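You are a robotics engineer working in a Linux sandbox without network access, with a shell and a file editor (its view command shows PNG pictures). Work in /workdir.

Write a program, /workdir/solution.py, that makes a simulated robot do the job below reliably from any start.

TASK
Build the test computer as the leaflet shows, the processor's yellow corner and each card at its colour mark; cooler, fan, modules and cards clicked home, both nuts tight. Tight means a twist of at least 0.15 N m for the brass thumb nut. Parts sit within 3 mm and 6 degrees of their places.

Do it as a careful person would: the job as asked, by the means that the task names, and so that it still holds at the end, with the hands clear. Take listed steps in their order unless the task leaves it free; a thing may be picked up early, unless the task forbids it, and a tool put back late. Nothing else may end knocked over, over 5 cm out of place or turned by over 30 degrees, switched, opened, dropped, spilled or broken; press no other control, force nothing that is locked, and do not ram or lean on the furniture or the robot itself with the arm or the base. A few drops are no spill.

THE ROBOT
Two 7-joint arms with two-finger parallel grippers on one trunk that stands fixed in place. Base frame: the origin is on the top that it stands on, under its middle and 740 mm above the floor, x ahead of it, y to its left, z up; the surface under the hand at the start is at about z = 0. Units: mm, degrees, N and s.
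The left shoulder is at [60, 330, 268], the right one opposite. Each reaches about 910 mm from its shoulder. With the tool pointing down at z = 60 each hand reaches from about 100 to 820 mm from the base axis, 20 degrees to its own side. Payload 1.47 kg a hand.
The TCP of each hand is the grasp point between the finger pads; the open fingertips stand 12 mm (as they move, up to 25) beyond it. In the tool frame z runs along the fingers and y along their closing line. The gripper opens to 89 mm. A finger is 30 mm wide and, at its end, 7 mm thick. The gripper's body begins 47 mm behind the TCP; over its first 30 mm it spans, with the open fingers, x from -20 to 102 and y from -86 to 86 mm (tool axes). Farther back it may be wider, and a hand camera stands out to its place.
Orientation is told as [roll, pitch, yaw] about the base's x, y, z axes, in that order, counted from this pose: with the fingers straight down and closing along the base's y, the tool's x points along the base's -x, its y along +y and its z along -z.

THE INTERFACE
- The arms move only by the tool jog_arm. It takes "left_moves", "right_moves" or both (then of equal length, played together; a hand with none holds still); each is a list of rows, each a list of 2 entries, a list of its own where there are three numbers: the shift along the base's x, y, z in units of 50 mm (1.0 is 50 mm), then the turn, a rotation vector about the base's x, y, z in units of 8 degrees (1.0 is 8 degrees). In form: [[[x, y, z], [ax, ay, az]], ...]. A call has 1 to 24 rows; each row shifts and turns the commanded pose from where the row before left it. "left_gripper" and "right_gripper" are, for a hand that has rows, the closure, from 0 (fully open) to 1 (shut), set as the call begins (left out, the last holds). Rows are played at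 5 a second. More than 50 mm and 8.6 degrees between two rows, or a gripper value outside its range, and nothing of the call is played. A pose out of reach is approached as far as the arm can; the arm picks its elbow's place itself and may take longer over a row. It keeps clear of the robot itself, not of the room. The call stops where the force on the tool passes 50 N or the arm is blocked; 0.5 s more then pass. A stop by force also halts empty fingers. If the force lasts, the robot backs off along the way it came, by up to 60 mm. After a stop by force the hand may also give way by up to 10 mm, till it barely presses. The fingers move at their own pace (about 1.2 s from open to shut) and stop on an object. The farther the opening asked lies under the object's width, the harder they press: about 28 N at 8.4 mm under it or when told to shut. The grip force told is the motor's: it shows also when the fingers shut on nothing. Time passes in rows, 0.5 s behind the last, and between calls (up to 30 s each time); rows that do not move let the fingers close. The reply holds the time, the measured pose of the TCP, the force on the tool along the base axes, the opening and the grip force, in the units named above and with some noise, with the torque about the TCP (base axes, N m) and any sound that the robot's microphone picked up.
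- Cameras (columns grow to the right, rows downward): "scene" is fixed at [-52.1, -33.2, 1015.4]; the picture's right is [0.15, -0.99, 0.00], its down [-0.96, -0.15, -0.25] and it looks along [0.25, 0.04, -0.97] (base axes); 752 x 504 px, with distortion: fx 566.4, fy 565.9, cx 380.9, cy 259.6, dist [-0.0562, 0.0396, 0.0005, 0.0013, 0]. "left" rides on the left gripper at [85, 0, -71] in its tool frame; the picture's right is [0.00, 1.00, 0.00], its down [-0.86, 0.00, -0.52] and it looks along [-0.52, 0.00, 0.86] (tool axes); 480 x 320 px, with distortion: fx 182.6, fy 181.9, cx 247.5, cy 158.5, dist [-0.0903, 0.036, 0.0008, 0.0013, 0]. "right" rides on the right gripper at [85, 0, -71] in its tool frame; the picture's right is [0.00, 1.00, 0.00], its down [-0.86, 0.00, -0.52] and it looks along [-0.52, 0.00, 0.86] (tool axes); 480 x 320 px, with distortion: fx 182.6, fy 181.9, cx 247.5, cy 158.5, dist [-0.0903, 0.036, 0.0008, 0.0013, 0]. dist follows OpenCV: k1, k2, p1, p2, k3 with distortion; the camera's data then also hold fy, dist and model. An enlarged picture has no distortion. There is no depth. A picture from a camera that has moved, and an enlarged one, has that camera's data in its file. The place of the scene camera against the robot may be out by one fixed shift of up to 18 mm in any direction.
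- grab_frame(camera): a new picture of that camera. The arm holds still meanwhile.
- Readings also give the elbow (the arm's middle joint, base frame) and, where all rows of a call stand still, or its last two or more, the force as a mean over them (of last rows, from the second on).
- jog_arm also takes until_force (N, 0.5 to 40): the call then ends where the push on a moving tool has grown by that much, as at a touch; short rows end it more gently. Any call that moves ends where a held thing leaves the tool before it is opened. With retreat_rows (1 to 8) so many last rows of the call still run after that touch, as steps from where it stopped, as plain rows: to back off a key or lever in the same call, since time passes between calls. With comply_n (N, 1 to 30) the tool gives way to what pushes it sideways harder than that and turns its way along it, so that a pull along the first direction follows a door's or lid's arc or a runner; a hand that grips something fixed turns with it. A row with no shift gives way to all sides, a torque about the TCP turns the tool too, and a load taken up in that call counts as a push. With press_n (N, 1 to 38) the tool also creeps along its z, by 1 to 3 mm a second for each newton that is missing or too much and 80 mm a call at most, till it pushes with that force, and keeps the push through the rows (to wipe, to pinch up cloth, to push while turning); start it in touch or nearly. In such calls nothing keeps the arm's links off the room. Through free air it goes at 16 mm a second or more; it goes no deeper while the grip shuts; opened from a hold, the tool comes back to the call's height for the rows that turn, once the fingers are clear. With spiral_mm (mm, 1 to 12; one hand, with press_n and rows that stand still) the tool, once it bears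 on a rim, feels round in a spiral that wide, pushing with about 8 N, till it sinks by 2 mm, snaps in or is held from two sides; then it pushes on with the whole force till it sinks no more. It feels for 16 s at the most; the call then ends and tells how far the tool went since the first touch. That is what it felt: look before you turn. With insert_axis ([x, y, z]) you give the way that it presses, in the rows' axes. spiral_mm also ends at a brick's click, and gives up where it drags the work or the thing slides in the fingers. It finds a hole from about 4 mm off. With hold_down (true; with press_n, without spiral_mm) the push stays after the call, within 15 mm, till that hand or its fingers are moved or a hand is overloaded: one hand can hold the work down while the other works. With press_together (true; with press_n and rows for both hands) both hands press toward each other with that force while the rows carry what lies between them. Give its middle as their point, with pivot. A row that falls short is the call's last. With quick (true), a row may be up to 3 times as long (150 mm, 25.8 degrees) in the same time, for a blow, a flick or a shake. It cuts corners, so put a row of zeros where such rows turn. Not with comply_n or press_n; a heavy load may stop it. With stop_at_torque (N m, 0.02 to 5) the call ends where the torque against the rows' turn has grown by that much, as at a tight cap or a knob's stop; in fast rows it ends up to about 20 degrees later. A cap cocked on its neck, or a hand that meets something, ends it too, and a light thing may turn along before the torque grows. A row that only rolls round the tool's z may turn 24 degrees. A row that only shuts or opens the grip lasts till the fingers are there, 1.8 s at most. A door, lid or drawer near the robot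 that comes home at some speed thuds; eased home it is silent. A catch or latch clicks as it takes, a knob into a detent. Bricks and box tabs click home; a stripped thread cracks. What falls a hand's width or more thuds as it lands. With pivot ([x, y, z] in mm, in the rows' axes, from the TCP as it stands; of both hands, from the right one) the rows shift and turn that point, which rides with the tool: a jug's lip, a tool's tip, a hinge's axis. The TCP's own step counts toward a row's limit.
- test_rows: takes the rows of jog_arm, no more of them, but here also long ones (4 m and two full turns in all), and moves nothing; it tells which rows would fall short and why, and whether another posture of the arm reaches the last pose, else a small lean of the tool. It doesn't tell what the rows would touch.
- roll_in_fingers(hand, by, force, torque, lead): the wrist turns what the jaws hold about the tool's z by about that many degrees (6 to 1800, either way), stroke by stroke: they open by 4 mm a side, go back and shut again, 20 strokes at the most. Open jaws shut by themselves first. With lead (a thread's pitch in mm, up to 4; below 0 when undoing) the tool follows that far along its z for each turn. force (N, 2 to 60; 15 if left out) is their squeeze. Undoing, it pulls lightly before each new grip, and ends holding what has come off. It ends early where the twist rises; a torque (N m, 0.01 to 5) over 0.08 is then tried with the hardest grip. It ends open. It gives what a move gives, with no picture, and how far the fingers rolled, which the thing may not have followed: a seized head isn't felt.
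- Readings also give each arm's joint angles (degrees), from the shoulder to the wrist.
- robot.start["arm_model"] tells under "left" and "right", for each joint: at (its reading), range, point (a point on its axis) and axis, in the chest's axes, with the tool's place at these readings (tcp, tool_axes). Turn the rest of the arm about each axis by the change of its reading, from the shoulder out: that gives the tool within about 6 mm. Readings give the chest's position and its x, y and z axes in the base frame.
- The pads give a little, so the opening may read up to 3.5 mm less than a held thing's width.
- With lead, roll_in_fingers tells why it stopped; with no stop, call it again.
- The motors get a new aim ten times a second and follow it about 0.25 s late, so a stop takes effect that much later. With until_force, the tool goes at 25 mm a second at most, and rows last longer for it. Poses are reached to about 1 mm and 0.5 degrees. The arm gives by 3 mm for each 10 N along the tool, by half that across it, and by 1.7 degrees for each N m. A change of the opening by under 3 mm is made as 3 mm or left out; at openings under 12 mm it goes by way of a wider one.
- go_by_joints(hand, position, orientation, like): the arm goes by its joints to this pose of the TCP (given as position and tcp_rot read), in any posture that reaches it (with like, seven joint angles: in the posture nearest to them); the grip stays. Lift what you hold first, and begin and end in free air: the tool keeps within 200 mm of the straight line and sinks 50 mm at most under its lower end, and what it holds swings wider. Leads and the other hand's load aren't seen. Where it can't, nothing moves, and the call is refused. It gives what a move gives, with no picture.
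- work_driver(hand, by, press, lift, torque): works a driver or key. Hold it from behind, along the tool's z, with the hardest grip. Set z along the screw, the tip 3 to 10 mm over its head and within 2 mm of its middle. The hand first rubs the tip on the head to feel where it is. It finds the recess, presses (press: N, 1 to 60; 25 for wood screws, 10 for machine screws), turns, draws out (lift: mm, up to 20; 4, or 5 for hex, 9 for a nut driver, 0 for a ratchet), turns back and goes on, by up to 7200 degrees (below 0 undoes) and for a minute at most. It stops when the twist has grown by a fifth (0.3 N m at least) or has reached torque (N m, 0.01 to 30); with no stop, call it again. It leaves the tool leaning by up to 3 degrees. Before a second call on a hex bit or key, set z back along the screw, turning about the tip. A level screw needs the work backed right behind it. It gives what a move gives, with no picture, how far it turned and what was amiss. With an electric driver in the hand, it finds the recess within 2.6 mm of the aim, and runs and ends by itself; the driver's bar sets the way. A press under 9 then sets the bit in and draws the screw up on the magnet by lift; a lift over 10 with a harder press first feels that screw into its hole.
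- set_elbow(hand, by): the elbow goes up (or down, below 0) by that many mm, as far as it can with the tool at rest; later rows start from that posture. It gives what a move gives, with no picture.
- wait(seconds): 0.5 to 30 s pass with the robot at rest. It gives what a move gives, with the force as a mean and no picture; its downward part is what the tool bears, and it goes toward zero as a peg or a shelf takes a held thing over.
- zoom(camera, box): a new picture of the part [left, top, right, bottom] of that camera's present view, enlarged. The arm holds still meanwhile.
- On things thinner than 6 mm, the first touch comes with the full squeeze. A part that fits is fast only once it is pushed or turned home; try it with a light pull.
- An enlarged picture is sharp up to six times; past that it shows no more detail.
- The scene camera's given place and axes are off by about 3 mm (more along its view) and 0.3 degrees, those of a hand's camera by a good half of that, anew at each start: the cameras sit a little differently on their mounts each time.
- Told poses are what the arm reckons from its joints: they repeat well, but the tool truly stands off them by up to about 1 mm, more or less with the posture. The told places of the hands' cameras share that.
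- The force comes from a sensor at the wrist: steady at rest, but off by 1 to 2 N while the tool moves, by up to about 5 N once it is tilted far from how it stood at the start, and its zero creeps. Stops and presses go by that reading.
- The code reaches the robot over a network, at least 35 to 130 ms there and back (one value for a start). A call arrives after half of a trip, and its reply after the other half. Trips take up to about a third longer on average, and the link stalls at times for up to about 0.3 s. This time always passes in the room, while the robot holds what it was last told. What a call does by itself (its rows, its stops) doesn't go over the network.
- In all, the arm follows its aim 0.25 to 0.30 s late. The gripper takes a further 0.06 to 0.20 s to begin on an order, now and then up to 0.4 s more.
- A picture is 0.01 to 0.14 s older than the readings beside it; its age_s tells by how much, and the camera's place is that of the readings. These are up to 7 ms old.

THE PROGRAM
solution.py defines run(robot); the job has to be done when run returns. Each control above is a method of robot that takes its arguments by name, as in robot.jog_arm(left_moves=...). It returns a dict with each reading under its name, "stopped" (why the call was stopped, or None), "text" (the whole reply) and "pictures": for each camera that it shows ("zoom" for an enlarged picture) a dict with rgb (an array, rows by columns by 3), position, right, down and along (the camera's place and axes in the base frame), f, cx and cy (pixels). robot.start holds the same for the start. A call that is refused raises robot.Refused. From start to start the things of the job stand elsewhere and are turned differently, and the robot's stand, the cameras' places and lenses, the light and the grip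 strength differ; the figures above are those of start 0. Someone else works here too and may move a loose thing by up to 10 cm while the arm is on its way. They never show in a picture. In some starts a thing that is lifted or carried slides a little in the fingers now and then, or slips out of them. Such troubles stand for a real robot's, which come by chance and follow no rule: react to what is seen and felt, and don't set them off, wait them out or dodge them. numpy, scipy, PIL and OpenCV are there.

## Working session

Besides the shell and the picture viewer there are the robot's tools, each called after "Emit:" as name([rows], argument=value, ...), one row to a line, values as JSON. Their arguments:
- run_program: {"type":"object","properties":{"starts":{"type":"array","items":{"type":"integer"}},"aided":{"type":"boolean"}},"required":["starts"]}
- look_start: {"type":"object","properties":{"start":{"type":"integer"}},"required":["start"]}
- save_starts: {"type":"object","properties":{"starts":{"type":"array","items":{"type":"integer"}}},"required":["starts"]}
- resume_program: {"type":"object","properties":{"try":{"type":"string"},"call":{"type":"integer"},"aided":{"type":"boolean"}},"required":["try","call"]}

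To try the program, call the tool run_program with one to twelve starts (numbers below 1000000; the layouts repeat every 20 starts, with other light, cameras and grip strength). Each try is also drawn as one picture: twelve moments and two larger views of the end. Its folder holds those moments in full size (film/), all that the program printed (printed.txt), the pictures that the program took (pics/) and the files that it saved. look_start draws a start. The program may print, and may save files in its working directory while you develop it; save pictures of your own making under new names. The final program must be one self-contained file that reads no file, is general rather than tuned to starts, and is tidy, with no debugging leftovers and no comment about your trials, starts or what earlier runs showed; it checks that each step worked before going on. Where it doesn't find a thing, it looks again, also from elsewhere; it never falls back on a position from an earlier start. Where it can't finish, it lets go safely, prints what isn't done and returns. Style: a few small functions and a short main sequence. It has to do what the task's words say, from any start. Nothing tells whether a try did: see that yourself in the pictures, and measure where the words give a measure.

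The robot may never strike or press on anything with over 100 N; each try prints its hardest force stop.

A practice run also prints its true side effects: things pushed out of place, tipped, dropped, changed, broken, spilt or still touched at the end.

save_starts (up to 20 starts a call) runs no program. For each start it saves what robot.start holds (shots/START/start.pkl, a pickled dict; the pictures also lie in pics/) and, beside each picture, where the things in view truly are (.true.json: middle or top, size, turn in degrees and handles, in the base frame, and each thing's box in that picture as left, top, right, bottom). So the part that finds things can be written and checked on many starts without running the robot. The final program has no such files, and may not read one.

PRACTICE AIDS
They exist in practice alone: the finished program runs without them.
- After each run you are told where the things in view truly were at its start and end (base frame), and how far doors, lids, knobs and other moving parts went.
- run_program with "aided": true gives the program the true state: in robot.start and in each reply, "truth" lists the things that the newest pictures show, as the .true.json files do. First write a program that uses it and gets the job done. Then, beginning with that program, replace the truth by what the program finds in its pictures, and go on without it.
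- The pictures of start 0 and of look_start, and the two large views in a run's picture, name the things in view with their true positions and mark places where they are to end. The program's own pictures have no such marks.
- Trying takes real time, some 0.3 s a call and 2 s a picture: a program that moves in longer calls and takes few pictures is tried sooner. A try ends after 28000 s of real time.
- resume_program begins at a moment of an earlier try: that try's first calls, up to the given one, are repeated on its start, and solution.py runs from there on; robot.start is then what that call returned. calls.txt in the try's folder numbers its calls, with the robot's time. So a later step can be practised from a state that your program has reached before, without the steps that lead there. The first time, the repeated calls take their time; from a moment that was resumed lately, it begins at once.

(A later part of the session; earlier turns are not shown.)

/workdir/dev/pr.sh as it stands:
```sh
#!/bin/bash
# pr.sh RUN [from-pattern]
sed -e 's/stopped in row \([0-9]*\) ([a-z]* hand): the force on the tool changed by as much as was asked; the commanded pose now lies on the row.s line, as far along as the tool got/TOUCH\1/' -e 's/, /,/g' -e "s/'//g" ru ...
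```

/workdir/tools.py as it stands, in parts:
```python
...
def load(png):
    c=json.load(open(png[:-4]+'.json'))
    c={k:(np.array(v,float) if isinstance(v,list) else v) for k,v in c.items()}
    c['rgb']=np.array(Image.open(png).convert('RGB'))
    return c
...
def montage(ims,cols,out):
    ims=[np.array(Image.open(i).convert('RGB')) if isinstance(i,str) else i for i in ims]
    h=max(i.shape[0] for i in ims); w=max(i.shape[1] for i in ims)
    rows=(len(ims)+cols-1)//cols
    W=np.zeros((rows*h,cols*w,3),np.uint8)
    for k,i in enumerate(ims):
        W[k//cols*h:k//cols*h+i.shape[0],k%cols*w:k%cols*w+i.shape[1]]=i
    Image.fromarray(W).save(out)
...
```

```bash
cd /workdir && cat src/e_motion.py src/f_room.py src/g_finding.py
```

```text
# ---------------------------------------------------------------- moving

CEILING = 128    # nothing on the table but the leaflet reaches this height
OPEN = 89
TABLE = (np.eye(4), box((-300, 900), (-900, 900), (-100, 0))[None])
LOW_AIR = (np.eye(4), box((-300, 900), (-900, 900), (-100, CEILING))[None])
STILL = [[0, 0, 0], [0, 0, 0]]


def camera_of(picture):
    camera = frame(picture['position'])
    camera[:3, :3] = np.c_[picture['right'], picture['down'], picture['along']]
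    return camera


class Arm:
    def __init__(self, robot, side, room):
        self.robot, self.side, self.room = robot, side, room
        self.chain = Chain(robot.start, side)
        self.read(robot.start)
        self.pose[:3, :3] = self.chain.tcp[:3, :3]
        self.aim, self.lens = self.pose, robot.start['pictures'][side]
        self.told_mount = self.mount = inv(self.pose) @ camera_of(self.lens)

    def read(self, reply):
        self.reply, self.gap = reply, reply[self.side + '_finger_gap']
        self.joints = np.array(reply[self.side + '_joint angles'])
        self.force = np.array(reply[self.side + '_contact_force'])
        turn = Rotation.from_euler('xyz', reply[self.side + '_tcp_rot'], degrees=True)
        self.pose = frame(reply[self.side + '_position'], turn.as_rotvec(degrees=True)) @ DOWN

    def call(self, control, **arguments):
        self.read(getattr(self.robot, control)(**arguments))
        return self.reply['stopped']

    def play(self, rows, gap=None, **options):
        if gap is not None:
            options[self.side + '_gripper'] = float(np.clip(1 - gap / OPEN, 0, 1))
        return self.call('jog_arm', **{self.side + '_moves': rows}, **options)

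    def jog(self, goal, pace=30, **options):
        """Goes straight to the goal, pace mm to a row; tells why it stopped, if it did."""
        shift, turn = goal[:3, 3] - self.aim[:3, 3], turn_between(self.aim, goal)
        count = int(np.clip(max(np.linalg.norm(shift) / pace, np.linalg.norm(turn) / 6) + 1, 1, 22))
        stopped = self.play([[list(shift / count / 50), list(turn / count / 8)]] * count + [STILL] * 2, **options)
        self.aim = self.pose if stopped else goal
        return stopped

    def glide(self, goal, pace=30, within=1.2, **options):
        """Goes straight to the goal, and corrects till the hand is within so many mm of it."""
        for _ in range(5):
            if self.jog(goal, pace, **options):
                raise Trouble(f'the {self.side} hand met something')
            miss = np.linalg.norm(self.pose[:3, 3] - goal[:3, 3])
            if miss < within and np.linalg.norm(turn_between(self.pose, goal)) < 0.5:
                return
            self.aim = self.pose
        if miss > within + 1.5:
            raise Trouble(f'the {self.side} hand was held up')

    def rise(self):
        """Goes straight up, gently at first, till the fingers and what they hold are clear of everything."""
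        load = self.load()
        lowest = min(apply(self.aim, skin(hand_boxes(self.gap), 60))[:, 2].min(),
                     apply(load.pose, load.shape.skin)[:, 2].min() if load else np.inf)
        if lowest < CEILING + 10:
            top = raised(self.aim, CEILING + 15 - lowest)
            self.jog(raised(self.aim, min(20, CEILING + 15 - lowest)), 8)
            self.glide(top, within=3)

    def grip(self, gap):
        self.play([STILL] * int(4 + abs(gap - self.gap) / 12), gap)

    def press(self, force, floor, rock):
        """Pushes down, ever harder up to this force, till a click is heard or the hand is at the floor.

        The hand rocks by so many mm along its x. The push slants toward the shoulder, since the loaded arm bends
        away from it, and gives way to what pushes it sideways. Tells whether the click came.
        """
        inward = unit(np.r_[self.chain.points[0, :2] - self.pose[:2, 3], 0])
        swing = np.diff(np.sin(np.linspace(0, 2 * np.pi, 9)))[:, None] * rock * unit(self.pose[:3, 0] * (1, 1, 0))
        unloaded, push, clicked = self.force, np.zeros(3), False
        while push[2] < force and self.pose[2, 3] > floor and not clicked:
            shift = 3 * (0.4 * inward - UP) + 0.35 * push * (1, 1, 0)
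            stopped = self.play([[list(row / 50), [0, 0, 0]] for row in shift / 8 + swing] + [STILL] * 2)
            self.aim = self.pose if stopped else frame(shift) @ self.aim
            push, clicked = self.force - unloaded, self.heard('snap', 'click')
            if stopped:
                return clicked
        self.jog(self.pose, 3)
        return clicked and not self.heard('pop')

    def heard(self, *sounds):
        return any(sound in line for line in self.reply['text'].splitlines() if 'heard' in line for sound in sounds)

    def load(self):
        return next((thing for thing in self.room.things if thing.base is self), None)

    def margins(self, joints, solids):
        """How much room each posture leaves the arm, in mm beyond what it needs."""
        chain, other = self.chain, self.room.other(self)
        balls, links = chain.balls(joints), (chain.owner > 0) & (chain.owner < 6)
        return np.min([chain.own_clearance(balls) - 15, 3 * (chain.slack(joints) - 4),
                       ball_gaps(balls, chain.radii, other.chain.balls(other.joints[None]), chain.radii) - 15,
                       (balls[..., 1] - chain.radii).min(1) - WALL_Y,
                       (distance_to(solids, balls[:, links]) - chain.radii[links]).min(1) - 10], 0)

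    def posture_for(self, poses):
        """The posture at the first pose from which the hand best goes through the others, and its margin."""
        joints = self.chain.postures(poses[-1])
        margins, solids = np.full(len(joints), 35.), [TABLE, STAND, self.room.leaflet] + self.room.solids()[:1]
        if not len(joints):
            return None, -1e3
        for pose in poses[::-1]:
            joints, reached = self.chain.solve(pose, joints, 10)
            bent = np.minimum(joints[:, 3] - 35, joints[:, 5] - 15)
            margins = np.min([margins, self.margins(joints, solids), 2 * bent, np.where(reached, 35, -1e3)], 0)
        best = (margins - 0.04 * np.abs(joints[:, 2]) - 0.01 * np.abs(joints - self.joints).sum(1)).argmax()
        return joints[best], margins[best]

    def route(self, posture):
        """Postures on the way to this one, between which the joints can turn evenly without touching anything."""
        load, solids = self.load(), [LOW_AIR, self.room.leaflet]
        points = skin(hand_boxes(self.gap), 60)
        if load:
            points = np.r_[points, apply(load.place, skin(load.shape.boxes, 60))]

        def room_along(*stops):
            path = np.concatenate([np.linspace(a, b, int(np.abs(b - a).max() / 6) + 2) for a, b in zip(stops, stops[1:])])
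            room = np.minimum(self.margins(path, solids), distance_to(solids, placed(self.chain.tools(path), points)).min(1))
            return room.min() - min(room[0] - 2, room[-1] - 2, 8)

        if room_along(self.joints, posture) >= 0:
            return [posture]
        random = np.random.default_rng(0)
        for spread in np.linspace(5, 45, 240):
            middle = np.linspace(self.joints, posture, 3 + (spread > 15))[1:-1]
            stops = middle + (0, -0.5 * spread, 0, -0.5 * spread, 0, 0, 0) + random.normal(size=middle.shape) * spread * 0.6
            if self.margins(stops, solids).min() > 8 and room_along(self.joints, *stops, posture) >= 0:
                return [*stops, posture]
        raise Trouble(f'the {self.side} arm has no free way')

    def travel(self, posture, goal):
        """Goes through the free air above the work to this posture, which has the hand at the goal."""
        stops, steps = [self.joints] + self.route(posture), []
        for a, b in zip(stops, stops[1:]):
            steps.extend(np.linspace(a, b, int((np.abs(b - a) / (60, 40, 60, 40, 60, 40, 150)).max()) + 2)[1:])
        for like, pose in zip(steps, [*self.chain.tools(np.array(steps))[:-1], goal]):
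            angles = Rotation.from_matrix((pose @ DOWN)[:3, :3]).as_euler('xyz', degrees=True)
            stopped = self.call('go_by_joints', hand=self.side, position=list(pose[:3, 3]), orientation=list(angles),
                                like=list(like))
            self.aim = self.pose if stopped else pose
            if stopped:
                raise Trouble(f'the {self.side} arm was stopped on its way')

    def go(self, goal):
        posture, margin = self.posture_for([goal])
        if margin < 0:
            raise Trouble(f'the {self.side} arm cannot get there')
        self.travel(posture, goal)

    def park(self):
        place = upright(345, -350 * self.chain.mirror, 500, 180) @ DOWN
        if np.abs(self.aim - place).max() > 1e-6:
            self.go(place)

    def look(self, point, span):
        """An enlarged picture that shows about span mm to either side of the point."""
        x, y, depth = apply(inv(self.pose @ self.mount), point)
        half = np.clip(self.lens['f'] * span / depth, 27, 159) * np.array([1.5, 1])
        bend = 1 - 0.06 * min((x * x + y * y) / depth ** 2, 1)
        middle = np.array([x, y]) / depth * bend * self.lens['f'] + (self.lens['cx'], self.lens['cy'])
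        middle = np.clip(middle, half, (480, 320) - half)
        picture = self.robot.zoom(camera=self.side, box=[*(middle - half), *(middle + half)])['pictures']['zoom']
        self.pose = camera_of(picture) @ inv(self.told_mount)
        return View(picture, self.pose @ self.mount, [(self.pose, hand_boxes(self.gap))])

    def calibrate(self):
        """Finds the camera's true place on the hand from its view of the open fingers."""
        views = [self.look(apply(self.pose, (0, y, 0)), 22) for y in (-47, 47)]
        for view in views:
            view.hand = []
        seen, share = fit(FINGERS, views, Guess(self.pose, self.pose, (2, 2, 2, 0.01, 0.01, 0.01)), [])
        if share > 0.7:
            self.mount = inv(seen) @ self.pose @ self.mount
        return share > 0.7


# ---------------------------------------------------------------- the things of the job

class Thing:
    """A thing with its place on what carries it: another thing, a hand, or None for the room."""

    def __init__(self, name, shape, base=None, place=None):
        self.name, self.shape, self.base, self.place = name, shape, base, place

    @property
    def pose(self):
        return self.place if self.base is None else self.base.pose @ self.place

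    @property
    def middle(self):
        return apply(self.pose, self.shape.middle)

    def set(self, pose, base):
        self.base, self.place = base, pose if base is None else inv(base.pose) @ pose


@dataclass
class Kind:
    shape: Shape
    width: float         # between the fingers
    tips: float          # height of the fingertips on the part
    grip_yaws: tuple
    pitch: float         # how far the hand may lean about its closing line
    seat_yaws: tuple     # the turns in which it fits
    entry: float         # from first touching its seat to home
    touch: float = None  # for one that does not click: how far above home it may come to rest

    def __post_init__(self):
        self.clicks, self.is_board = self.touch is None, self.width < 2
        self.opening = self.width + (17 if self.shape is CARD else 10)

    def grips(self):
        """The tool's poses on the part."""
        for yaw, pitch in itertools.product(self.grip_yaws, range(-self.pitch, self.pitch + 1, 10)):
            lean = np.sin(np.radians(pitch))
            tips = upright(0, 0, self.tips + 13 * abs(lean), yaw) @ DOWN
            yield tips @ frame(turn=(0, pitch, 0)) @ frame((0, 0, -fingertip(self.width)))


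KINDS = {'processor': Kind(PROCESSOR, 45, 0, (0, 180), 0, (0,), 3, 4),
         'cooler': Kind(COOLER, 52, 10, (0, 180), 20, (0, 180), 9),
         'fan': Kind(FAN, 50, 2.5, (0, 90, 180, 270), 20, (0, 90, 180, 270), 7.5),
         'regulator': Kind(REGULATOR, 1.6, -14, (90, 270), 30, (0,), 7),
         'memory': Kind(MEMORY, 1.6, -10, (90, 270), 30, (-90, 90), 6),
         'card': Kind(CARD, 1.6, -14, (90, 270), 30, (0,), 9),
         'bar': Kind(BAR, 14, 1, (0, 180), 20, (0, 180), 19.5, 2),
         'nut': Kind(NUT, 24, 5.5, range(0, 360, 30), 0, range(0, 360, 30), 12, 8)}


class Part(Thing):
    def __init__(self, name, kind, holder, home, seat):
        super().__init__(name, KINDS[kind].shape, holder, home)
        self.kind, self.seat, self.done = KINDS[kind], seat, False


class Room:
    def __init__(self, robot):
        self.robot, self.chassis = robot, Thing('chassis', CHASSIS)
        chips, cards = self.holders = Thing('chip holder', CHIP_HOLDER), Thing('card holder', CARD_HOLDER)
        self.parts = [
            Part('processor', 'processor', chips, upright(-60, -10, 20), (*SOCKET, 24)),
            Part('cooler', 'cooler', chips, upright(-45, 62, 21), (*SOCKET, 28.5)),
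            Part('fan', 'fan', chips, upright(12, -10, 14), (*SOCKET, 58.3)),
            Part('regulator', 'regulator', chips, upright(70, 58, 54), (*REGULATOR_SLOT, 59)),
            *(Part(f'memory module {k + 1}', 'memory', chips, upright(-35, y, 43.3, -90), (*MEMORY_SLOTS[k], 48))
              for k, y in enumerate((-66, -98))),
            *(Part(f'{colour} card', 'card', cards, upright(45 * k - 75, -8.5, 84.3),
                   (CARD_SLOTS[k][0], 20.75, 90.5)) for k, colour in enumerate(('red', 'blue', 'green'))),
            Part('clamp bar', 'bar', cards, upright(70, -3, 19, 90), (*np.mean(STUDS, 0), 98.5)),
            *(Part(f'nut {k + 1}', 'nut', chips, upright(72, y, 10), (*STUDS[k], 106.5)) for k, y in enumerate((-32, -88)))]
        self.things = [self.chassis, *self.holders, *self.parts]
        self.arms = [Arm(robot, side, self) for side in ('right', 'left')]
        self.put_leaflet(420)

    def put_leaflet(self, front):
        self.leaflet = frame((front, 0, 0), (0, 26, 0)), box((0, 200), (-330, 420), (0, 300))[None]

    def other(self, arm):
        return self.arms[arm is self.arms[0]]

    def solids(self, *without):
        return [(thing.pose, thing.shape.boxes) for thing in self.things if thing not in without]

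    def seats(self, part):
        return [self.chassis.pose @ upright(*part.seat, yaw) for yaw in part.kind.seat_yaws]

    def hand_room(self, tool, gap, part):
        """How far a hand that has come straight down to this pose keeps from everything but the part."""
        boxes = hand_boxes(gap)
        points = np.concatenate([apply(raised(tool, height), skin(boxes, 12)) for height in (0, 40)])
        others = np.concatenate([apply(thing.pose, thing.shape.skin) for thing in self.things if thing is not part])
        others = others[(np.linalg.norm(others - tool[:3, 3], axis=1) < 170) & (others[:, 2] > points[:, 2].min() - 8)]
        return min(distance_to(self.solids(part) + [TABLE, STAND, self.leaflet], points).min(),
                   distance_to([(raised(tool, height), boxes) for height in (0, 15, 30, 50)], others).min(initial=99))


def above(tool, part, pose):
    """The tool's pose raised so far that the part in it hangs clear of everything."""
    return raised(tool, CEILING + 15 - apply(pose, part.shape.skin)[:, 2].min())


def approach(room, arm, part, pose, grip):
    """How well the arm can hold the part at this pose, coming from above: a score, and the posture to come from."""
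    tool = pose @ grip
    posture, margin = arm.posture_for([above(tool, part, pose), raised(tool, 50), tool])
    if margin > -20:
        margin = min(margin, 25 + 8 * (room.hand_room(tool, part.kind.width + 10, part) - 1))
    return margin, posture


# ---------------------------------------------------------------- finding the things

SURE = 0.4       # the share of a thing's edges that must show where it is taken to be
TIGHT, ATTEMPTS = 0.25, 3


def measure(room, thing, views, doubt, pivot=None):
    """Corrects the thing's pose from the views; tells whether it was there."""
    pivot = thing.pose @ frame(thing.shape.middle) if pivot is None else pivot
    pose, share = fit(thing.shape, views, Guess(thing.pose, pivot, doubt), room.solids(thing))
    if share > SURE:
        thing.set(pose, thing.base)
    return share > SURE


def measure_waiting(room, part, views, doubt):
    """Measures a part that waits to be picked. A board leans in its slot; its pose is the one it has when upright."""
    if not part.kind.is_board:
        return measure(room, part, views, (doubt, doubt, 0.3, 0.3, 0.3, doubt))
    foot = upright(0, 0, part.shape.skin[:, 2].min() + 3)
    found = measure(room, part, views, (doubt / 3, doubt / 2, 0.3, 0.2, 3, doubt / 3), part.pose @ foot)
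    leaning = part.pose @ foot
    part.set(upright(*leaning[:3, 3], yaw_of(leaning)) @ inv(foot), part.base)
    return found
```

```bash
cd /workdir && cat src/h_skills.py dev/log.py dev/truthroom.py dev/x2.py dev/build.py
```

```text
# ---------------------------------------------------------------- taking and fitting the parts

def choose_grip(room, part):
    """The arm and the grip that leave most room both where the part is and where it goes."""
    best = 0, None, None
    for grip in sorted(part.kind.grips(), key=lambda grip: round(tilt_of(grip @ DOWN))):
        for arm in room.arms:
            most = 65 - 0.5 * tilt_of(grip @ DOWN) - 0.02 * abs(part.pose[1, 3] - arm.chain.points[0, 1])
            if most > best[0]:
                margin = approach(room, arm, part, part.pose, grip)[0]
                if margin > -5 and most + min(margin - 25, 0) > best[0]:
                    margin = min(margin, best_seat(room, arm, part, grip)[0])
                    if margin > -5 and most + min(margin - 25, 0) > best[0]:
                        best = most + min(margin - 25, 0), arm, grip
    if not best[1]:
        raise Trouble('no hand can take it to its place')
    return best[1:]


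def best_seat(room, arm, part, grip):
    return max(((*approach(room, arm, part, seat, grip), k) for k, seat in enumerate(room.seats(part))),
               key=lambda choice: choice[0])


def close_on(arm, part, grip):
    """Takes the part from just above it and lifts it clear."""
    arm.glide(part.pose @ grip, within=0.7, until_force=6)
    arm.grip(0)
    if not holds(arm, part):
        arm.grip(part.kind.opening)
        raise Trouble('the fingers missed it')
    offset = (inv(arm.pose) @ part.pose @ grip)[:3, 3] * (1, 0, 1)
    part.base, part.place = arm, frame(offset) @ inv(grip)
    arm.glide(raised(arm.aim, 15), 5, 2)
    arm.glide(above(arm.aim, part, part.pose), within=3)


def holds(arm, part):
    return max(part.kind.width - 3.5, 0.7) < arm.gap < part.kind.width + 3


def pick(room, part):
    arm, grip = choose_grip(room, part)
    room.other(arm).park()
    shape = part.shape
    arm.travel(approach(room, arm, part, part.pose, grip)[1], above(part.pose @ grip, part, part.pose))
    arm.grip(part.kind.opening)
    views = [arm.look(part.middle, shape.radius + 40)]
    if part.base:
        measure(room, part.base, views, (2.5, 2.5, 0.3, 0.1, 0.1, 1))
    if not measure_waiting(room, part, views, 2.5):
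        raise Trouble('it is not where it was')
    over = upright(0, 0, shape.skin[:, 2].max() - part.kind.tips + 15) @ grip
    arm.glide(part.pose @ over, until_force=8)
    views.append(arm.look(part.middle, shape.radius + 5))
    if not measure_waiting(room, part, views[not part.kind.is_board:], 1):
        raise Trouble('it is not where it was')
    arm.glide(part.pose @ over)
    close_on(arm, part, grip)


def show(room, arm, part):
    """Measures a board in the fingers with the other hand's camera, since its own sees it edge on."""
    mirror = arm.chain.mirror
    arm.go(upright(330, 30 * mirror, 290, 180 - 17.4 * mirror) @ DOWN)
    view = room.other(arm).look(apply(arm.pose, (0, 0, 28)), part.shape.radius + 15)
    fingers, sure = fit(FINGER_BACKS, [view], Guess(arm.pose, arm.pose, (1.5, 0.01, 1.5, 0.01, 0.01, 0.01)), [])
    view.hand = [(fingers, hand_boxes(arm.gap))]
    for doubt in (2, 6):
        guess = Guess(fingers @ part.place, fingers @ frame((0, 0, 17)), (doubt, 0.01, doubt, 0.3, 1.5 * doubt, 0.01))
        pose, share = fit(part.shape, [view], guess, [])
        if share > SURE and sure > SURE:
            part.place = inv(fingers) @ pose
            return
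    raise Trouble('it is not seen in the fingers')


def line_up(room, arm, part):
    """Brings the part over its seat, measuring both on the way; gives the tool's pose with the part seated."""
    kind = part.kind
    if kind.is_board:
        show(room, arm, part)
    margin, posture, turn = best_seat(room, arm, part, inv(part.place))
    if margin < -10:
        raise Trouble('its place cannot be reached')

    def seated():
        return room.seats(part)[turn] @ inv(part.place)

    def measure_held(views, doubt):
        doubts = np.array((1, 0.2, 0.7, 0.2, 1, 0.2)) * doubt
        return kind.is_board or measure(room, part, views, doubts, arm.pose @ frame((0, 0, 17)))

    hover, views = above(seated(), part, room.seats(part)[turn]), []
    arm.travel(posture, hover)
    for aside in (-25, 25):
        arm.glide(hover @ frame((0, aside, 0)), within=3)
        views.append(arm.look(room.seats(part)[turn][:3, 3], 110))
    if not measure(room, room.chassis, views, (2.5, 2.5, 0.5, 0.1, 0.1, 1)):
        raise Trouble('the chassis is not where it was')
    if not measure_held([arm.look(part.middle, part.shape.radius + 10)], 2):
        raise Trouble('it is not seen in the fingers')
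    arm.glide(above(seated(), part, room.seats(part)[turn]), within=2)
    arm.glide(raised(seated(), kind.entry + 10), until_force=8)
    views = [arm.look(room.seats(part)[turn][:3, 3], 75)]
    measure_held(views, 0.7)
    measure(room, room.chassis, views, (0.3, 0.3, 0.2, 0.05, 0.05, 0.1))
    arm.glide(raised(seated(), kind.entry + 2), within=0.5, until_force=6)
    return seated()


def tighten(arm, seated):
    """Runs the nut down its stud and tightens it."""
    for _ in range(3):
        stopped = arm.call('roll_in_fingers', hand=arm.side, by=1300, force=15, torque=TIGHT, lead=1)
        arm.aim = arm.pose
        if stopped:
            return 'torque' in stopped and abs(arm.pose[2, 3] - seated[2, 3]) < 2
    return False


def put(room, part):
    arm, kind = part.base, part.kind
    seated = line_up(room, arm, part)
    arm.jog(raised(seated, -4), 2, until_force=4)
    height = arm.pose[2, 3] - seated[2, 3]
    note('touch', height)
    if kind.clicks:
        home = arm.press(30, seated[2, 3] - 4, 6 * kind.is_board)
        note('press', home, (inv(seated) @ arm.pose)[:3, 3], turn_between(seated, arm.pose))
    else:
        home = height < kind.touch
    if not home:
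        raise Trouble('it did not go in')
    part.set(seated @ part.place, room.chassis)
    home = tighten(arm, seated) if part.shape is NUT else True
    arm.grip(kind.width + 8)
    arm.rise()
    if not kind.clicks:
        views = [arm.look(part.middle, part.shape.radius + 40)]
        seat = part.pose
        home &= measure(room, part, views, (1.5, 1.5, 0.5, 1, 1, 1))
        note('check', (inv(seat) @ part.pose)[:3, 3], turn_between(seat, part.pose))
    if not home:
        raise Trouble('it does not sit right')


def install(room, part):
    for attempt in range(ATTEMPTS):
        try:
            if attempt:
                look_again(room, part)
            if part.base not in room.arms:
                pick(room, part)
            put(room, part)
            part.done = True
            return
        except (Trouble, room.robot.Refused) as trouble:
            print(f'{part.name}: {trouble}')
    raise Trouble(f'gave up on the {part.name}')
import pickle as _pk, time as _tm, traceback as _tb
np.set_printoptions(precision=2,suppress=True,linewidth=170)
_STD=('clock','left_','right_','chest','head pan','left joints allow','right joints allow')
class Log:
    def __init__(s,robot): s._r=robot; s.start=robot.start; s.Refused=robot.Refused; s.n=0; s.truth=robot.start.get('truth')
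    def __getattr__(s,name):
        def call(**k):
            try: r=getattr(s._r,name)(**k)
            except s._r.Refused as e: print('  REFUSED',name,e); raise
            s.n+=1; _G['n']=s.n
            if r.get('truth'): s.truth=r['truth']
            side=k.get('hand') or ('left' if 'left_moves' in k else 'right' if 'right_moves' in k else None)
            if side:
                extra=[l for l in r['text'].split('\n') if l and not l.startswith(_STD)]
                o={a:b for a,b in k.items() if not a.endswith('_moves') and a not in('hand','position','orientation','like','insert_axis')}
                o={a.split('_')[-1]:(round(b,2) if isinstance(b,float) else b) for a,b in o.items()}
                print('  #%d %.0fs %s %s %s p%s r%s F%s g%.1f/%.0f %s %s'%(s.n,r['clock'],name[:3],side[0],o or '',r[side+'_position'],r[side+'_tcp_rot'],r[side+'_contact_force'],r[side+'_finger_gap'],r[side+'_grasp_force'],[round(x) for x in r[side+'_joint angles']] if name[0]!='j' else '',' | '.join(extra)[:400]))
            return r
        return call
_G={'n':0,'fits':[],'cp':{}}
_NAMES={id(v):k for k,v in globals().items() if isinstance(v,Shape)}
def _keep(v):
    if not hasattr(v,'_d'): v._d=dict(rgb=v.rgb.astype(np.uint8),f=v.f,cx=v.centre[0],cy=v.centre[1],camera=v.camera,hand=v.hand)
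    return v._d
_fit=fit
def fit(shape,views,guess,solids):
    pose,share=r=_fit(shape,views,guess,solids); D=inv(guess.pivot)@pose@inv(guess.pose)@guess.pivot; name=_NAMES.get(id(shape),'?')
    print('  fit#%d'%len(_G['fits']),name,'%.2f'%share,np.r_[D[:3,3],turn_between(np.eye(4),D)])
    _G['fits'].append(dict(name=name,n=_G['n'],prior=guess.pose,pivot=guess.pivot,pose=pose,share=share,doubt=guess.doubt,solids=solids,views=[_keep(v) for v in views]))
    return r
def _save(): _pk.dump(_G['fits'],open('fits.pkl','wb')); _pk.dump(_G['cp'],open('cp.pkl','wb'))
def _slim(start): return {k:({s:{a:b for a,b in p.items() if a!='rgb'} for s,p in v.items()} if k=='pictures' else v) for k,v in start.items()}
def checkpoint(room,key):
    nodes=room.things+room.arms
    plain=lambda o:{k:v for k,v in vars(o).items() if isinstance(v,(np.ndarray,bool,int,float,tuple))}
    _G['cp'][key]=_pk.loads(_pk.dumps(dict(n=_G['n'],start=_G['start'],nodes=[plain(o) for o in nodes],bases=[None if t.base is None else nodes.index(t.base) for t in room.things],room={'leaflet':room.leaflet})))
    print('  checkpoint',key,'call',_G['n'])
def make_room(robot):
    if 'CP' not in globals():
        _G['start']=_slim(robot.start); return Room(robot),False
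    now=robot.start; robot.start=_G['start']=CP['start']; room=Room(robot); robot.start=now; nodes=room.things+room.arms
    for o,d in zip(nodes,CP['nodes']): vars(o).update(d)
    for t,b in zip(room.things,CP['bases']): t.base=None if b is None else nodes[b]
    vars(room).update(CP['room']); robot.n=_G['n']=CP['n']
    return room,True

def note(*a): print('  *',*[np.round(x,2) if isinstance(x,float) else x for x in a])
def set_from_truth(room,truth):
    by={}
    for t in truth: by.setdefault(t['name'],[]).append(t)
    def flat(t,z=0,turn=0): return upright(*t['centre'][:2],z,t['yaw']+turn)
    room.chassis.place=flat(by['test computer chassis'][0]); room.holders[0].place=flat(by['chip holder'][0]); room.holders[1].place=flat(by['card holder'][0])
    for p,n,k,dz in ((room.parts[1],'processor cooler',0,14),(room.parts[2],'cooler fan',0,6),(room.parts[10],'brass thumb nut',0,7.5),(room.parts[11],'brass thumb nut',1,7.5)):
        t=by[n][k]; P=flat(t,t['centre'][2]-dz); p.tilt=t['tilt']
        if np.abs(P[:3,3]-p.pose[:3,3]).max()>4 or n[0]=='b': p.set(P,None)
    far=max(apply(t.pose,t.shape.skin)[:,0].max() for t in room.things); room.put_leaflet(max(far+10,417))
def truth_now(room):
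    return room.robot.grab_frame(camera='scene')['truth']
def look_again(room,part):
    for arm in room.arms:
        if arm.load() and not holds(arm,part): note('LOST'); part.set(part.pose,None); room.lost=True
        arm.rise()
    t=truth_now(room); note('truth',[(a['name'][:14],a['centre'],a['yaw'],a['tilt']) for a in t if np.linalg.norm(np.array(a['centre'])-part.middle)<150])
    if getattr(room,'lost',0): raise RuntimeError('lost')
def dataset(room):
    S=[]
    for arm in room.arms:
        m=arm.chain.mirror
        S.append((arm.side,'wide',_keep(arm.look((300,-230*m,0),290))))
        S.append((arm.side,'chassis',_keep(arm.look(room.chassis.middle*(1,1,.3),190))))
        S.append((arm.side,'holder',_keep(arm.look(room.holders[m<0].middle,190))))
    _pk.dump(dict(views=S,truth=room.robot.start['truth'],start=_G['start']),open('survey.pkl','wb'))
def run(robot):
    robot=Log(robot)
    try:
        room,resumed=make_room(robot)
        if not resumed:
            for arm in room.arms: note(arm.calibrate(), arm.mount[:3,3]-arm.told_mount[:3,3])
            set_from_truth(room,robot.start['truth'])
            for arm in room.arms: arm.park()
            dataset(room)
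        for k,part in enumerate(room.parts[:10]):
            if part.done: continue
            print('==',part.name); checkpoint(room,k)
            try: install(room,part)
            except Trouble as e:
                print(e)
                if part.base in room.arms: break
            note('truth',[(t['centre'],t['yaw'],t['tilt'],t['foot_top_z']) for t in robot.truth if np.linalg.norm(np.array(t['centre'])-part.middle)<15])
    except Exception: _tb.print_exc()
    _save(); print(' '*3000+'.')
import sys,glob,pickle,base64,zlib
parts=sorted(glob.glob('/workdir/src/[a-y]_*.py')); args=sys.argv[1:]
text=''.join(open(p).read() for p in parts)
if '--resume' in args:
    i=args.index('--resume'); run,key=args[i+1:i+3]; del args[i:i+3]
    cps=pickle.load(open('/workdir/runs/%s/cp.pkl'%run,'rb')); cp=cps[int(key) if key.isdigit() else key]
    text+='\nimport pickle,base64,zlib\nCP=pickle.loads(zlib.decompress(base64.b64decode(%r)))\n'%base64.b64encode(zlib.compress(pickle.dumps(cp))).decode()
    print('resume at call',cp['n'])
for extra in args: text+='\n\n'+open(extra).read()
open('/workdir/solution.py','w').write(text)
print(len(text.splitlines()),'lines')
```

```bash
cd /workdir; cat dev/dv.py dev/show.py dev/sum.py dev/pq.sh; ls runs | tail -12; ls runs/027_start26; cat runs/027_start26/calls.txt | head -40
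```

```text
import sys,glob,pickle,time,json
sys.path[:0]=['/workdir']
exec(''.join(open(p).read() for p in sorted(glob.glob('/workdir/src/[a-z]_*.py'))))
from tools import montage
np.set_printoptions(precision=2,suppress=True,linewidth=170)
def camof(p):
    C=frame(p['position']); C[:3,:3]=np.c_[p['right'],p['down'],p['along']]; return C
def delta(A,B):
    D=inv(A)@B; return np.r_[D[:3,3],turn_between(np.eye(4),D)]
def draw(v,items,scale=2,solids=[]):
    im=cv2.resize(v.rgb.astype(np.uint8),None,fx=scale,fy=scale,interpolation=cv2.INTER_CUBIC)
    for shape,pose in items:
        P,n,s=v.edges(shape,pose,solids)
        if not len(P): continue
        u=v.project(apply(pose,P)); m,f=v.nearest_edges(u,n,s,1.5)
        for a,mm,ff in zip(u,m,f):
            cv2.circle(im,tuple(np.round((a+.5)*scale-.5).astype(int).tolist()),1,(0,255,0) if ff and abs(mm)<.5 else (255,255,0) if ff and abs(mm)<1 else (255,0,255),-1)
    return im
def shape_of(n): return globals()[n]
def guess_of(f): return Guess(f['prior'],f['pivot'],f['doubt'])
def viewof(d): return View(d,d['camera'],d['hand'])
def fits(run): return pickle.load(open(glob.glob('/workdir/runs/%s/fits.pkl'%run)[0],'rb'))
from dv import *
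F=fits(sys.argv[1]); ims=[]; args=sys.argv[2:]; refit='refit' in args; scale=2 if 'big' in args else 1
for k in [int(a) for a in args if a.lstrip('-').isdigit()]:
    f=F[k]; V=[viewof(d) for d in f['views']]; sh=shape_of(f['name']); pose=f['pose']
    if refit: pose,q=fit(sh,V,guess_of(f),f['solids'])[:2]; print(k,f['name'],q,delta(f['prior'],pose))
    for v in V:
        im=draw(v,[(sh,pose)],scale,f['solids']); cv2.putText(im,'%d %s'%(k,f['name']),(3,14),0,.5,(255,255,0),1); ims.append(im)
montage(ims,min(len(ims),3 if scale==1 else 2),'v/a.png')
import sys,re,glob
pre=sys.argv[1] if len(sys.argv)>1 else sorted(glob.glob('runs/*'))[-1][5:8]
for d in sorted(glob.glob('runs/%s*'%pre)):
    print('#####',d); out=''; side=''
    for l in open(d+'/printed.txt'):
        l=l.rstrip('\n'); t=l.strip()
        if t in('','.') or t.startswith('checkpoint'): continue
        if l.startswith('=='): out+='\n'+l[3:].replace('memory module','mem')[:7]+':'; side=''; continue
        m=re.match(r'fit#(\d+) (\w+) ([\d.]+) \[(.*)\]',t)
        if m:
            v=[float(x) for x in m[4].split()]; big=max(map(abs,v))
            out+=' %s%d'%(m[2][0]+m[2][-1].lower(),round(100*float(m[3])))+('(#%s %s)'%(m[1],','.join('%.0f'%x for x in v)) if big>4.5 or float(m[3])<.5 else ''); continue
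        m=re.match(r'#(\d+) (\d+)s (\w+) (\w) (.*)',t)
        if m:
            if "'gripper': 1.0" in t: r=re.search(r' r\[(.*?)\]',t)[1].split(','); out+=' [%s p%.0f g%s]'%(m[4],float(r[1]),re.search(r' g([\d.]+)',t)[1])
            ex=re.split(r' g[\d.]+/\d+ ?(?:\[[^\]]*\])? ?',t)[-1].strip()
            ex=re.sub(r'stopped in row \d+ \(\w+ hand\): the force on the tool changed by as much[^|]*','' if "'force': 4" in t else 'TOUCH',ex).replace('heard: snap','').strip(' |')
            if ex: out+=' <#%s %s>'%(m[1],ex[:170])
            continue
        if t.startswith('* truth') and len(t)<140: continue
        t=re.sub(r'\s+',' ',t); t=re.sub(r'(\d\.\d)\d+',r'\1',t).replace(', ',',')
        if t.startswith('* press'): t=t[:t.index(']')+1]
        out+=' '+(t[2:] if t.startswith('*') else '\n   !! '+t)[:400]
    print(out[:3800])
#!/bin/bash
R=${1:-$(ls runs | tail -1)}; dev/pr.sh $R "${2:-.}" ${3:-260} | grep -v "go_\|force: 6\|gripper\|checkpoint" | grep -v "jog [rl]  p.*F\[-\?[01]\.[0-9],-\?[01]\.[0-9],-\?[01]\.[0-9]\] g[0-9./]*  $"
019_start14
020_start14
021_start14
022_start14
023_start14
024_start14
025_start14
026_start14
027_start20
027_start21
027_start22
027_start26
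calls.txt
cp.pkl
film
film.png
fits.pkl
pics
printed.txt
solution.py
survey.pkl
1 0.1 s zoom
2 0.2 s zoom
3 0.4 s zoom
4 0.5 s zoom
5 2.8 s go_by_joints
6 5.0 s go_by_joints
7 8.7 s go_by_joints
8 8.8 s zoom
9 8.9 s zoom
10 9.0 s zoom
11 9.1 s zoom
12 9.2 s zoom
13 9.2 s zoom
14 10.9 s go_by_joints
15 12.5 s go_by_joints
16 14.9 s jog_arm
17 15.0 s zoom
18 20.4 s jog_arm
19 20.5 s zoom
20 21.8 s jog_arm
21 23.6 s jog_arm
22 26.4 s jog_arm
23 28.2 s jog_arm
24 30.0 s jog_arm
25 31.6 s go_by_joints
26 32.8 s jog_arm
27 32.9 s zoom
28 34.0 s jog_arm
29 34.1 s grab_frame
```

```bash
cd /workdir && head -c 6000 runs/027_start26/printed.txt
```

```text
  fit#0 FINGERS 0.99 [ 2.03  0.33 -1.88 -0.   -0.    0.  ]
  * True [-2.03 -0.33  1.88]
  fit#1 FINGERS 0.89 [-3.37 -0.13  0.99  0.   -0.   -0.  ]
  * True [ 3.37  0.13 -0.99]
  #5 3s go_ r  p[385.6, -332.8, 404.4] r[1.9, -0.6, -94.3] F[-0.3, 0.0, -0.4] g88.8/0 [31, -32, -21, 115, -12, 93, -73] 
  #6 5s go_ r  p[345.1, -350.1, 499.9] r[0.0, 0.3, 180.0] F[0.1, -0.1, -0.4] g88.8/0 [-4, -27, 0, 96, 0, 110, -4] 
  #7 9s go_ l  p[345.3, 349.8, 499.8] r[0.0, 0.2, -179.8] F[0.5, -0.2, -0.4] g88.8/0 [-3, -27, -1, 96, 0, 110, -3] 
== processor
  checkpoint 0 call 13
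  #14 11s go_ r  p[330.3, -177.2, 354.6] r[-2.6, 3.2, -127.0] F[-0.3, 0.6, 0.0] g88.8/0 [-6, -38, 22, 126, 17, 88, -42] 
  #15 12s go_ r  p[278.4, -157.5, 166.7] r[0.1, -0.3, -92.0] F[0.1, 0.1, -0.5] g88.8/0 [-6, -47, 42, 157, 32, 65, -77] 
  #16 15s jog r {'gripper': 0.38} p[278.3, -157.6, 166.7] r[0.1, -0.2, -92.0] F[0.0, 0.1, -0.3] g54.7/0  
  fit#2 CHIP_HOLDER 0.80 [ 2.69 -2.81 -0.09 -0.01 -0.   -0.32]
  fit#3 PROCESSOR 0.95 [-2.28  2.95 -0.04 -0.02 -0.    0.18]
  #18 20s jog r {'force': 8} p[278.0, -158.0, 63.0] r[0.1, -0.2, -92.0] F[-0.2, 0.0, -0.3] g54.7/0  
  fit#4 PROCESSOR 0.80 [-0.12 -0.02 -0.03  0.01  0.01 -0.12]
  #20 22s jog r  p[278.1, -157.9, 63.1] r[0.1, -0.2, -92.0] F[-0.2, 0.0, -0.3] g54.7/0  
  #21 24s jog r {'force': 6} p[278.5, -157.7, 43.3] r[0.1, -0.2, -92.0] F[-0.1, 0.3, -0.4] g54.7/0  
  #22 26s jog r {'gripper': 1.0} p[278.5, -157.8, 43.4] r[-0.1, -0.1, -92.3] F[0.3, -0.3, 0.2] g44.9/27  
  #23 28s jog r  p[278.7, -158.1, 58.7] r[-0.1, -0.1, -92.3] F[0.0, -0.2, -0.8] g44.9/27  
  #24 30s jog r  p[278.7, -158.5, 166.7] r[-0.1, -0.1, -92.3] F[-0.2, 0.3, -0.5] g44.9/27  
  #25 32s go_ r  p[232.1, 19.9, 166.7] r[-0.2, 0.1, -89.1] F[0.1, -0.2, -0.6] g44.9/27 [0, -22, 60, 138, 24, 56, -46] 
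  #26 33s jog r  p[207.5, 18.2, 166.4] r[-0.2, 0.0, -89.2] F[0.2, -0.2, -0.8] g44.9/27  
  #28 34s jog r  p[257.8, 18.5, 166.4] r[0.0, 0.1, -89.1] F[0.1, -0.3, -0.1] g9.7/2  heard: thud | stopped in row 3 (right hand): the held thing left the tool; the commanded pose is now the measured one
processor: the right hand met something
  * LOST
  * truth [('test computer ', [206.0, 74.0, 59.0], -89.0, 0), ('processor', [281.0, 19.0, 26.0], -89.0, 7)]
Traceback (most recent call last):
  File "solution.py", line 1084, in run
    try: install(room,part)
         ~~~~~~~^^^^^^^^^^^
  File "solution.py", line 985, in install
    look_again(room, part)
    ~~~~~~~~~~^^^^^^^^^^^^
  File "solution.py", line 1063, in look_again
    if getattr(room,'lost',0): raise RuntimeError('lost')
                               ^^^^^^^^^^^^^^^^^^^^^^^^^^
RuntimeError: lost
                                                                                                                                                                                                                                                                                                                                                                                                                                                                                                                                                                                                                                                                                                                                                                                                                                                                                                                                                                                                                                                                                                                                                                                                                                                                                                                                                                                                                                                                                                                                                                                                     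                                                                                                                                                                                                                                                                                                                                                                                                                                                                                                                                                                                                                                                                                                                                                                                                                                                                                                                                                                                                                                                                                                                                                                                                                                                                                                                                                                                                                                                                                                                   .
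```

```bash
cd /workdir && cat > dev/sv.py <<'E'
from dv import *
ims=[]
for r in sys.argv[1:]:
    S=pickle.load(open('runs/%s/survey.pkl'%r,'rb'))
    ims+=[d['rgb'] for s,k,d in S['views']]
montage(ims,3,'v/a.png')
E
python3 dev/sv.py 027_start22 && cat tools.py | head -60
```

```text
import numpy as np, cv2, json, pickle, glob
from PIL import Image
def load(png):
    c=json.load(open(png[:-4]+'.json'))
    c={k:(np.array(v,float) if isinstance(v,list) else v) for k,v in c.items()}
    c['rgb']=np.array(Image.open(png).convert('RGB'))
    return c
def project(c,P):
    P=np.asarray(P,float)-c['position']
    z=P@c['along']; x=P@c['right']/z; y=P@c['down']/z
    if c.get('dist') is not None:
        k1,k2,p1,p2,k3=c['dist']; r=x*x+y*y; g=1+k1*r+k2*r*r+k3*r**3
        x,y=x*g+2*p1*x*y+p2*(r+2*x*x), y*g+p1*(r+2*y*y)+2*p2*x*y
    return np.stack([c['f']*x+c['cx'],c.get('fy',c['f'])*y+c['cy']],-1)
def ray(c,uv):
    uv=np.asarray(uv,float)
    x=(uv[...,0]-c['cx'])/c['f']; y=(uv[...,1]-c['cy'])/c.get('fy',c['f'])
    if c.get('dist') is not None:
        k1,k2,p1,p2,k3=c['dist']; x0,y0=x,y
        for _ in range(10):
            r=x*x+y*y; g=1+k1*r+k2*r*r+k3*r**3
            x,y=(x0-2*p1*x*y-p2*(r+2*x*x))/g,(y0-p1*(r+2*y*y)-2*p2*x*y)/g
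    d=x[...,None]*c['right']+y[...,None]*c['down']+c['along']
    return d/np.linalg.norm(d,axis=-1,keepdims=True)
def plane_view(c,origin,ex,ey,xr,yr,res):
    xs=np.arange(xr[0],xr[1],res); ys=np.arange(yr[1],yr[0],-res)
    P=np.asarray(origin,float)+xs[None,:,None]*np.asarray(ex,float)+ys[:,None,None]*np.asarray(ey,float)
    uv=project(c,P).astype(np.float32)
    return cv2.remap(c['rgb'],uv[...,0],uv[...,1],cv2.INTER_CUBIC)
def montage(ims,cols,out):
    ims=[np.array(Image.open(i).convert('RGB')) if isinstance(i,str) else i for i in ims]
    h=max(i.shape[0] for i in ims); w=max(i.shape[1] for i in ims)
    rows=(len(ims)+cols-1)//cols
    W=np.zeros((rows*h,cols*w,3),np.uint8)
    for k,i in enumerate(ims):
        W[k//cols*h:k//cols*h+i.shape[0],k%cols*w:k%cols*w+i.shape[1]]=i
    Image.fromarray(W).save(out)
def mosaic(S,M,origin,ex,ey,xr,yr,res,out=None,grid=10,view=None):
    """Best-resolution mosaic of a plane given in the frame M, with ticks."""
    xs=np.arange(xr[0],xr[1],res); ys=np.arange(yr[1],yr[0],-res)
    P=np.asarray(origin,float)+xs[None,:,None]*np.asarray(ex,float)+ys[:,None,None]*np.asarray(ey,float)
    P=P@M[:3,:3].T+M[:3,3]; n=M[:3,:3]@np.cross(ex,ey)
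    best=np.full(P.shape[:2],-9.); im=np.zeros(P.shape[:2]+(3,),np.uint8)
    for c in S:
        if view is not None and c['v'] not in view: continue
        uv=project(c,P).astype(np.float32); d=c['position']-P; L=np.linalg.norm(d,axis=-1)
        sc=np.abs(d@n)/L+c['f']*1e-4
        h,w=c['rgb'].shape[:2]
        ok=(uv[...,0]>1)&(uv[...,0]<w-2)&(uv[...,1]>1)&(uv[...,1]<h-2)&(sc>best)&(d@c['along']<0)
        if ok.any(): im[ok]=cv2.remap(c['rgb'],uv[...,0],uv[...,1],cv2.INTER_CUBIC)[ok]; best[ok]=sc[ok]
    if grid:
        for x in np.arange(np.ceil(xr[0]/grid)*grid,xr[1],grid):
            u=int(round((x-xr[0])/res))
            if u>=im.shape[1]: continue
            if (x/grid)%2==0: cv2.putText(im,'%g'%x,(u+2,12),0,0.4,(255,255,0),1)
            for y in np.arange(np.ceil(yr[0]/grid)*grid,yr[1],grid):
                v=int(round((yr[1]-y)/res)); cv2.drawMarker(im,(u,v),(255,0,255),cv2.MARKER_CROSS,3,1)
        for y in np.arange(np.ceil(yr[0]/grid)*grid,yr[1],grid):
            if (y/grid)%2==0: cv2.putText(im,'%g'%y,(1,int(round((yr[1]-y)/res))-2),0,0.4,(255,255,0),1)
    if out: Image.fromarray(im).save(out)
```

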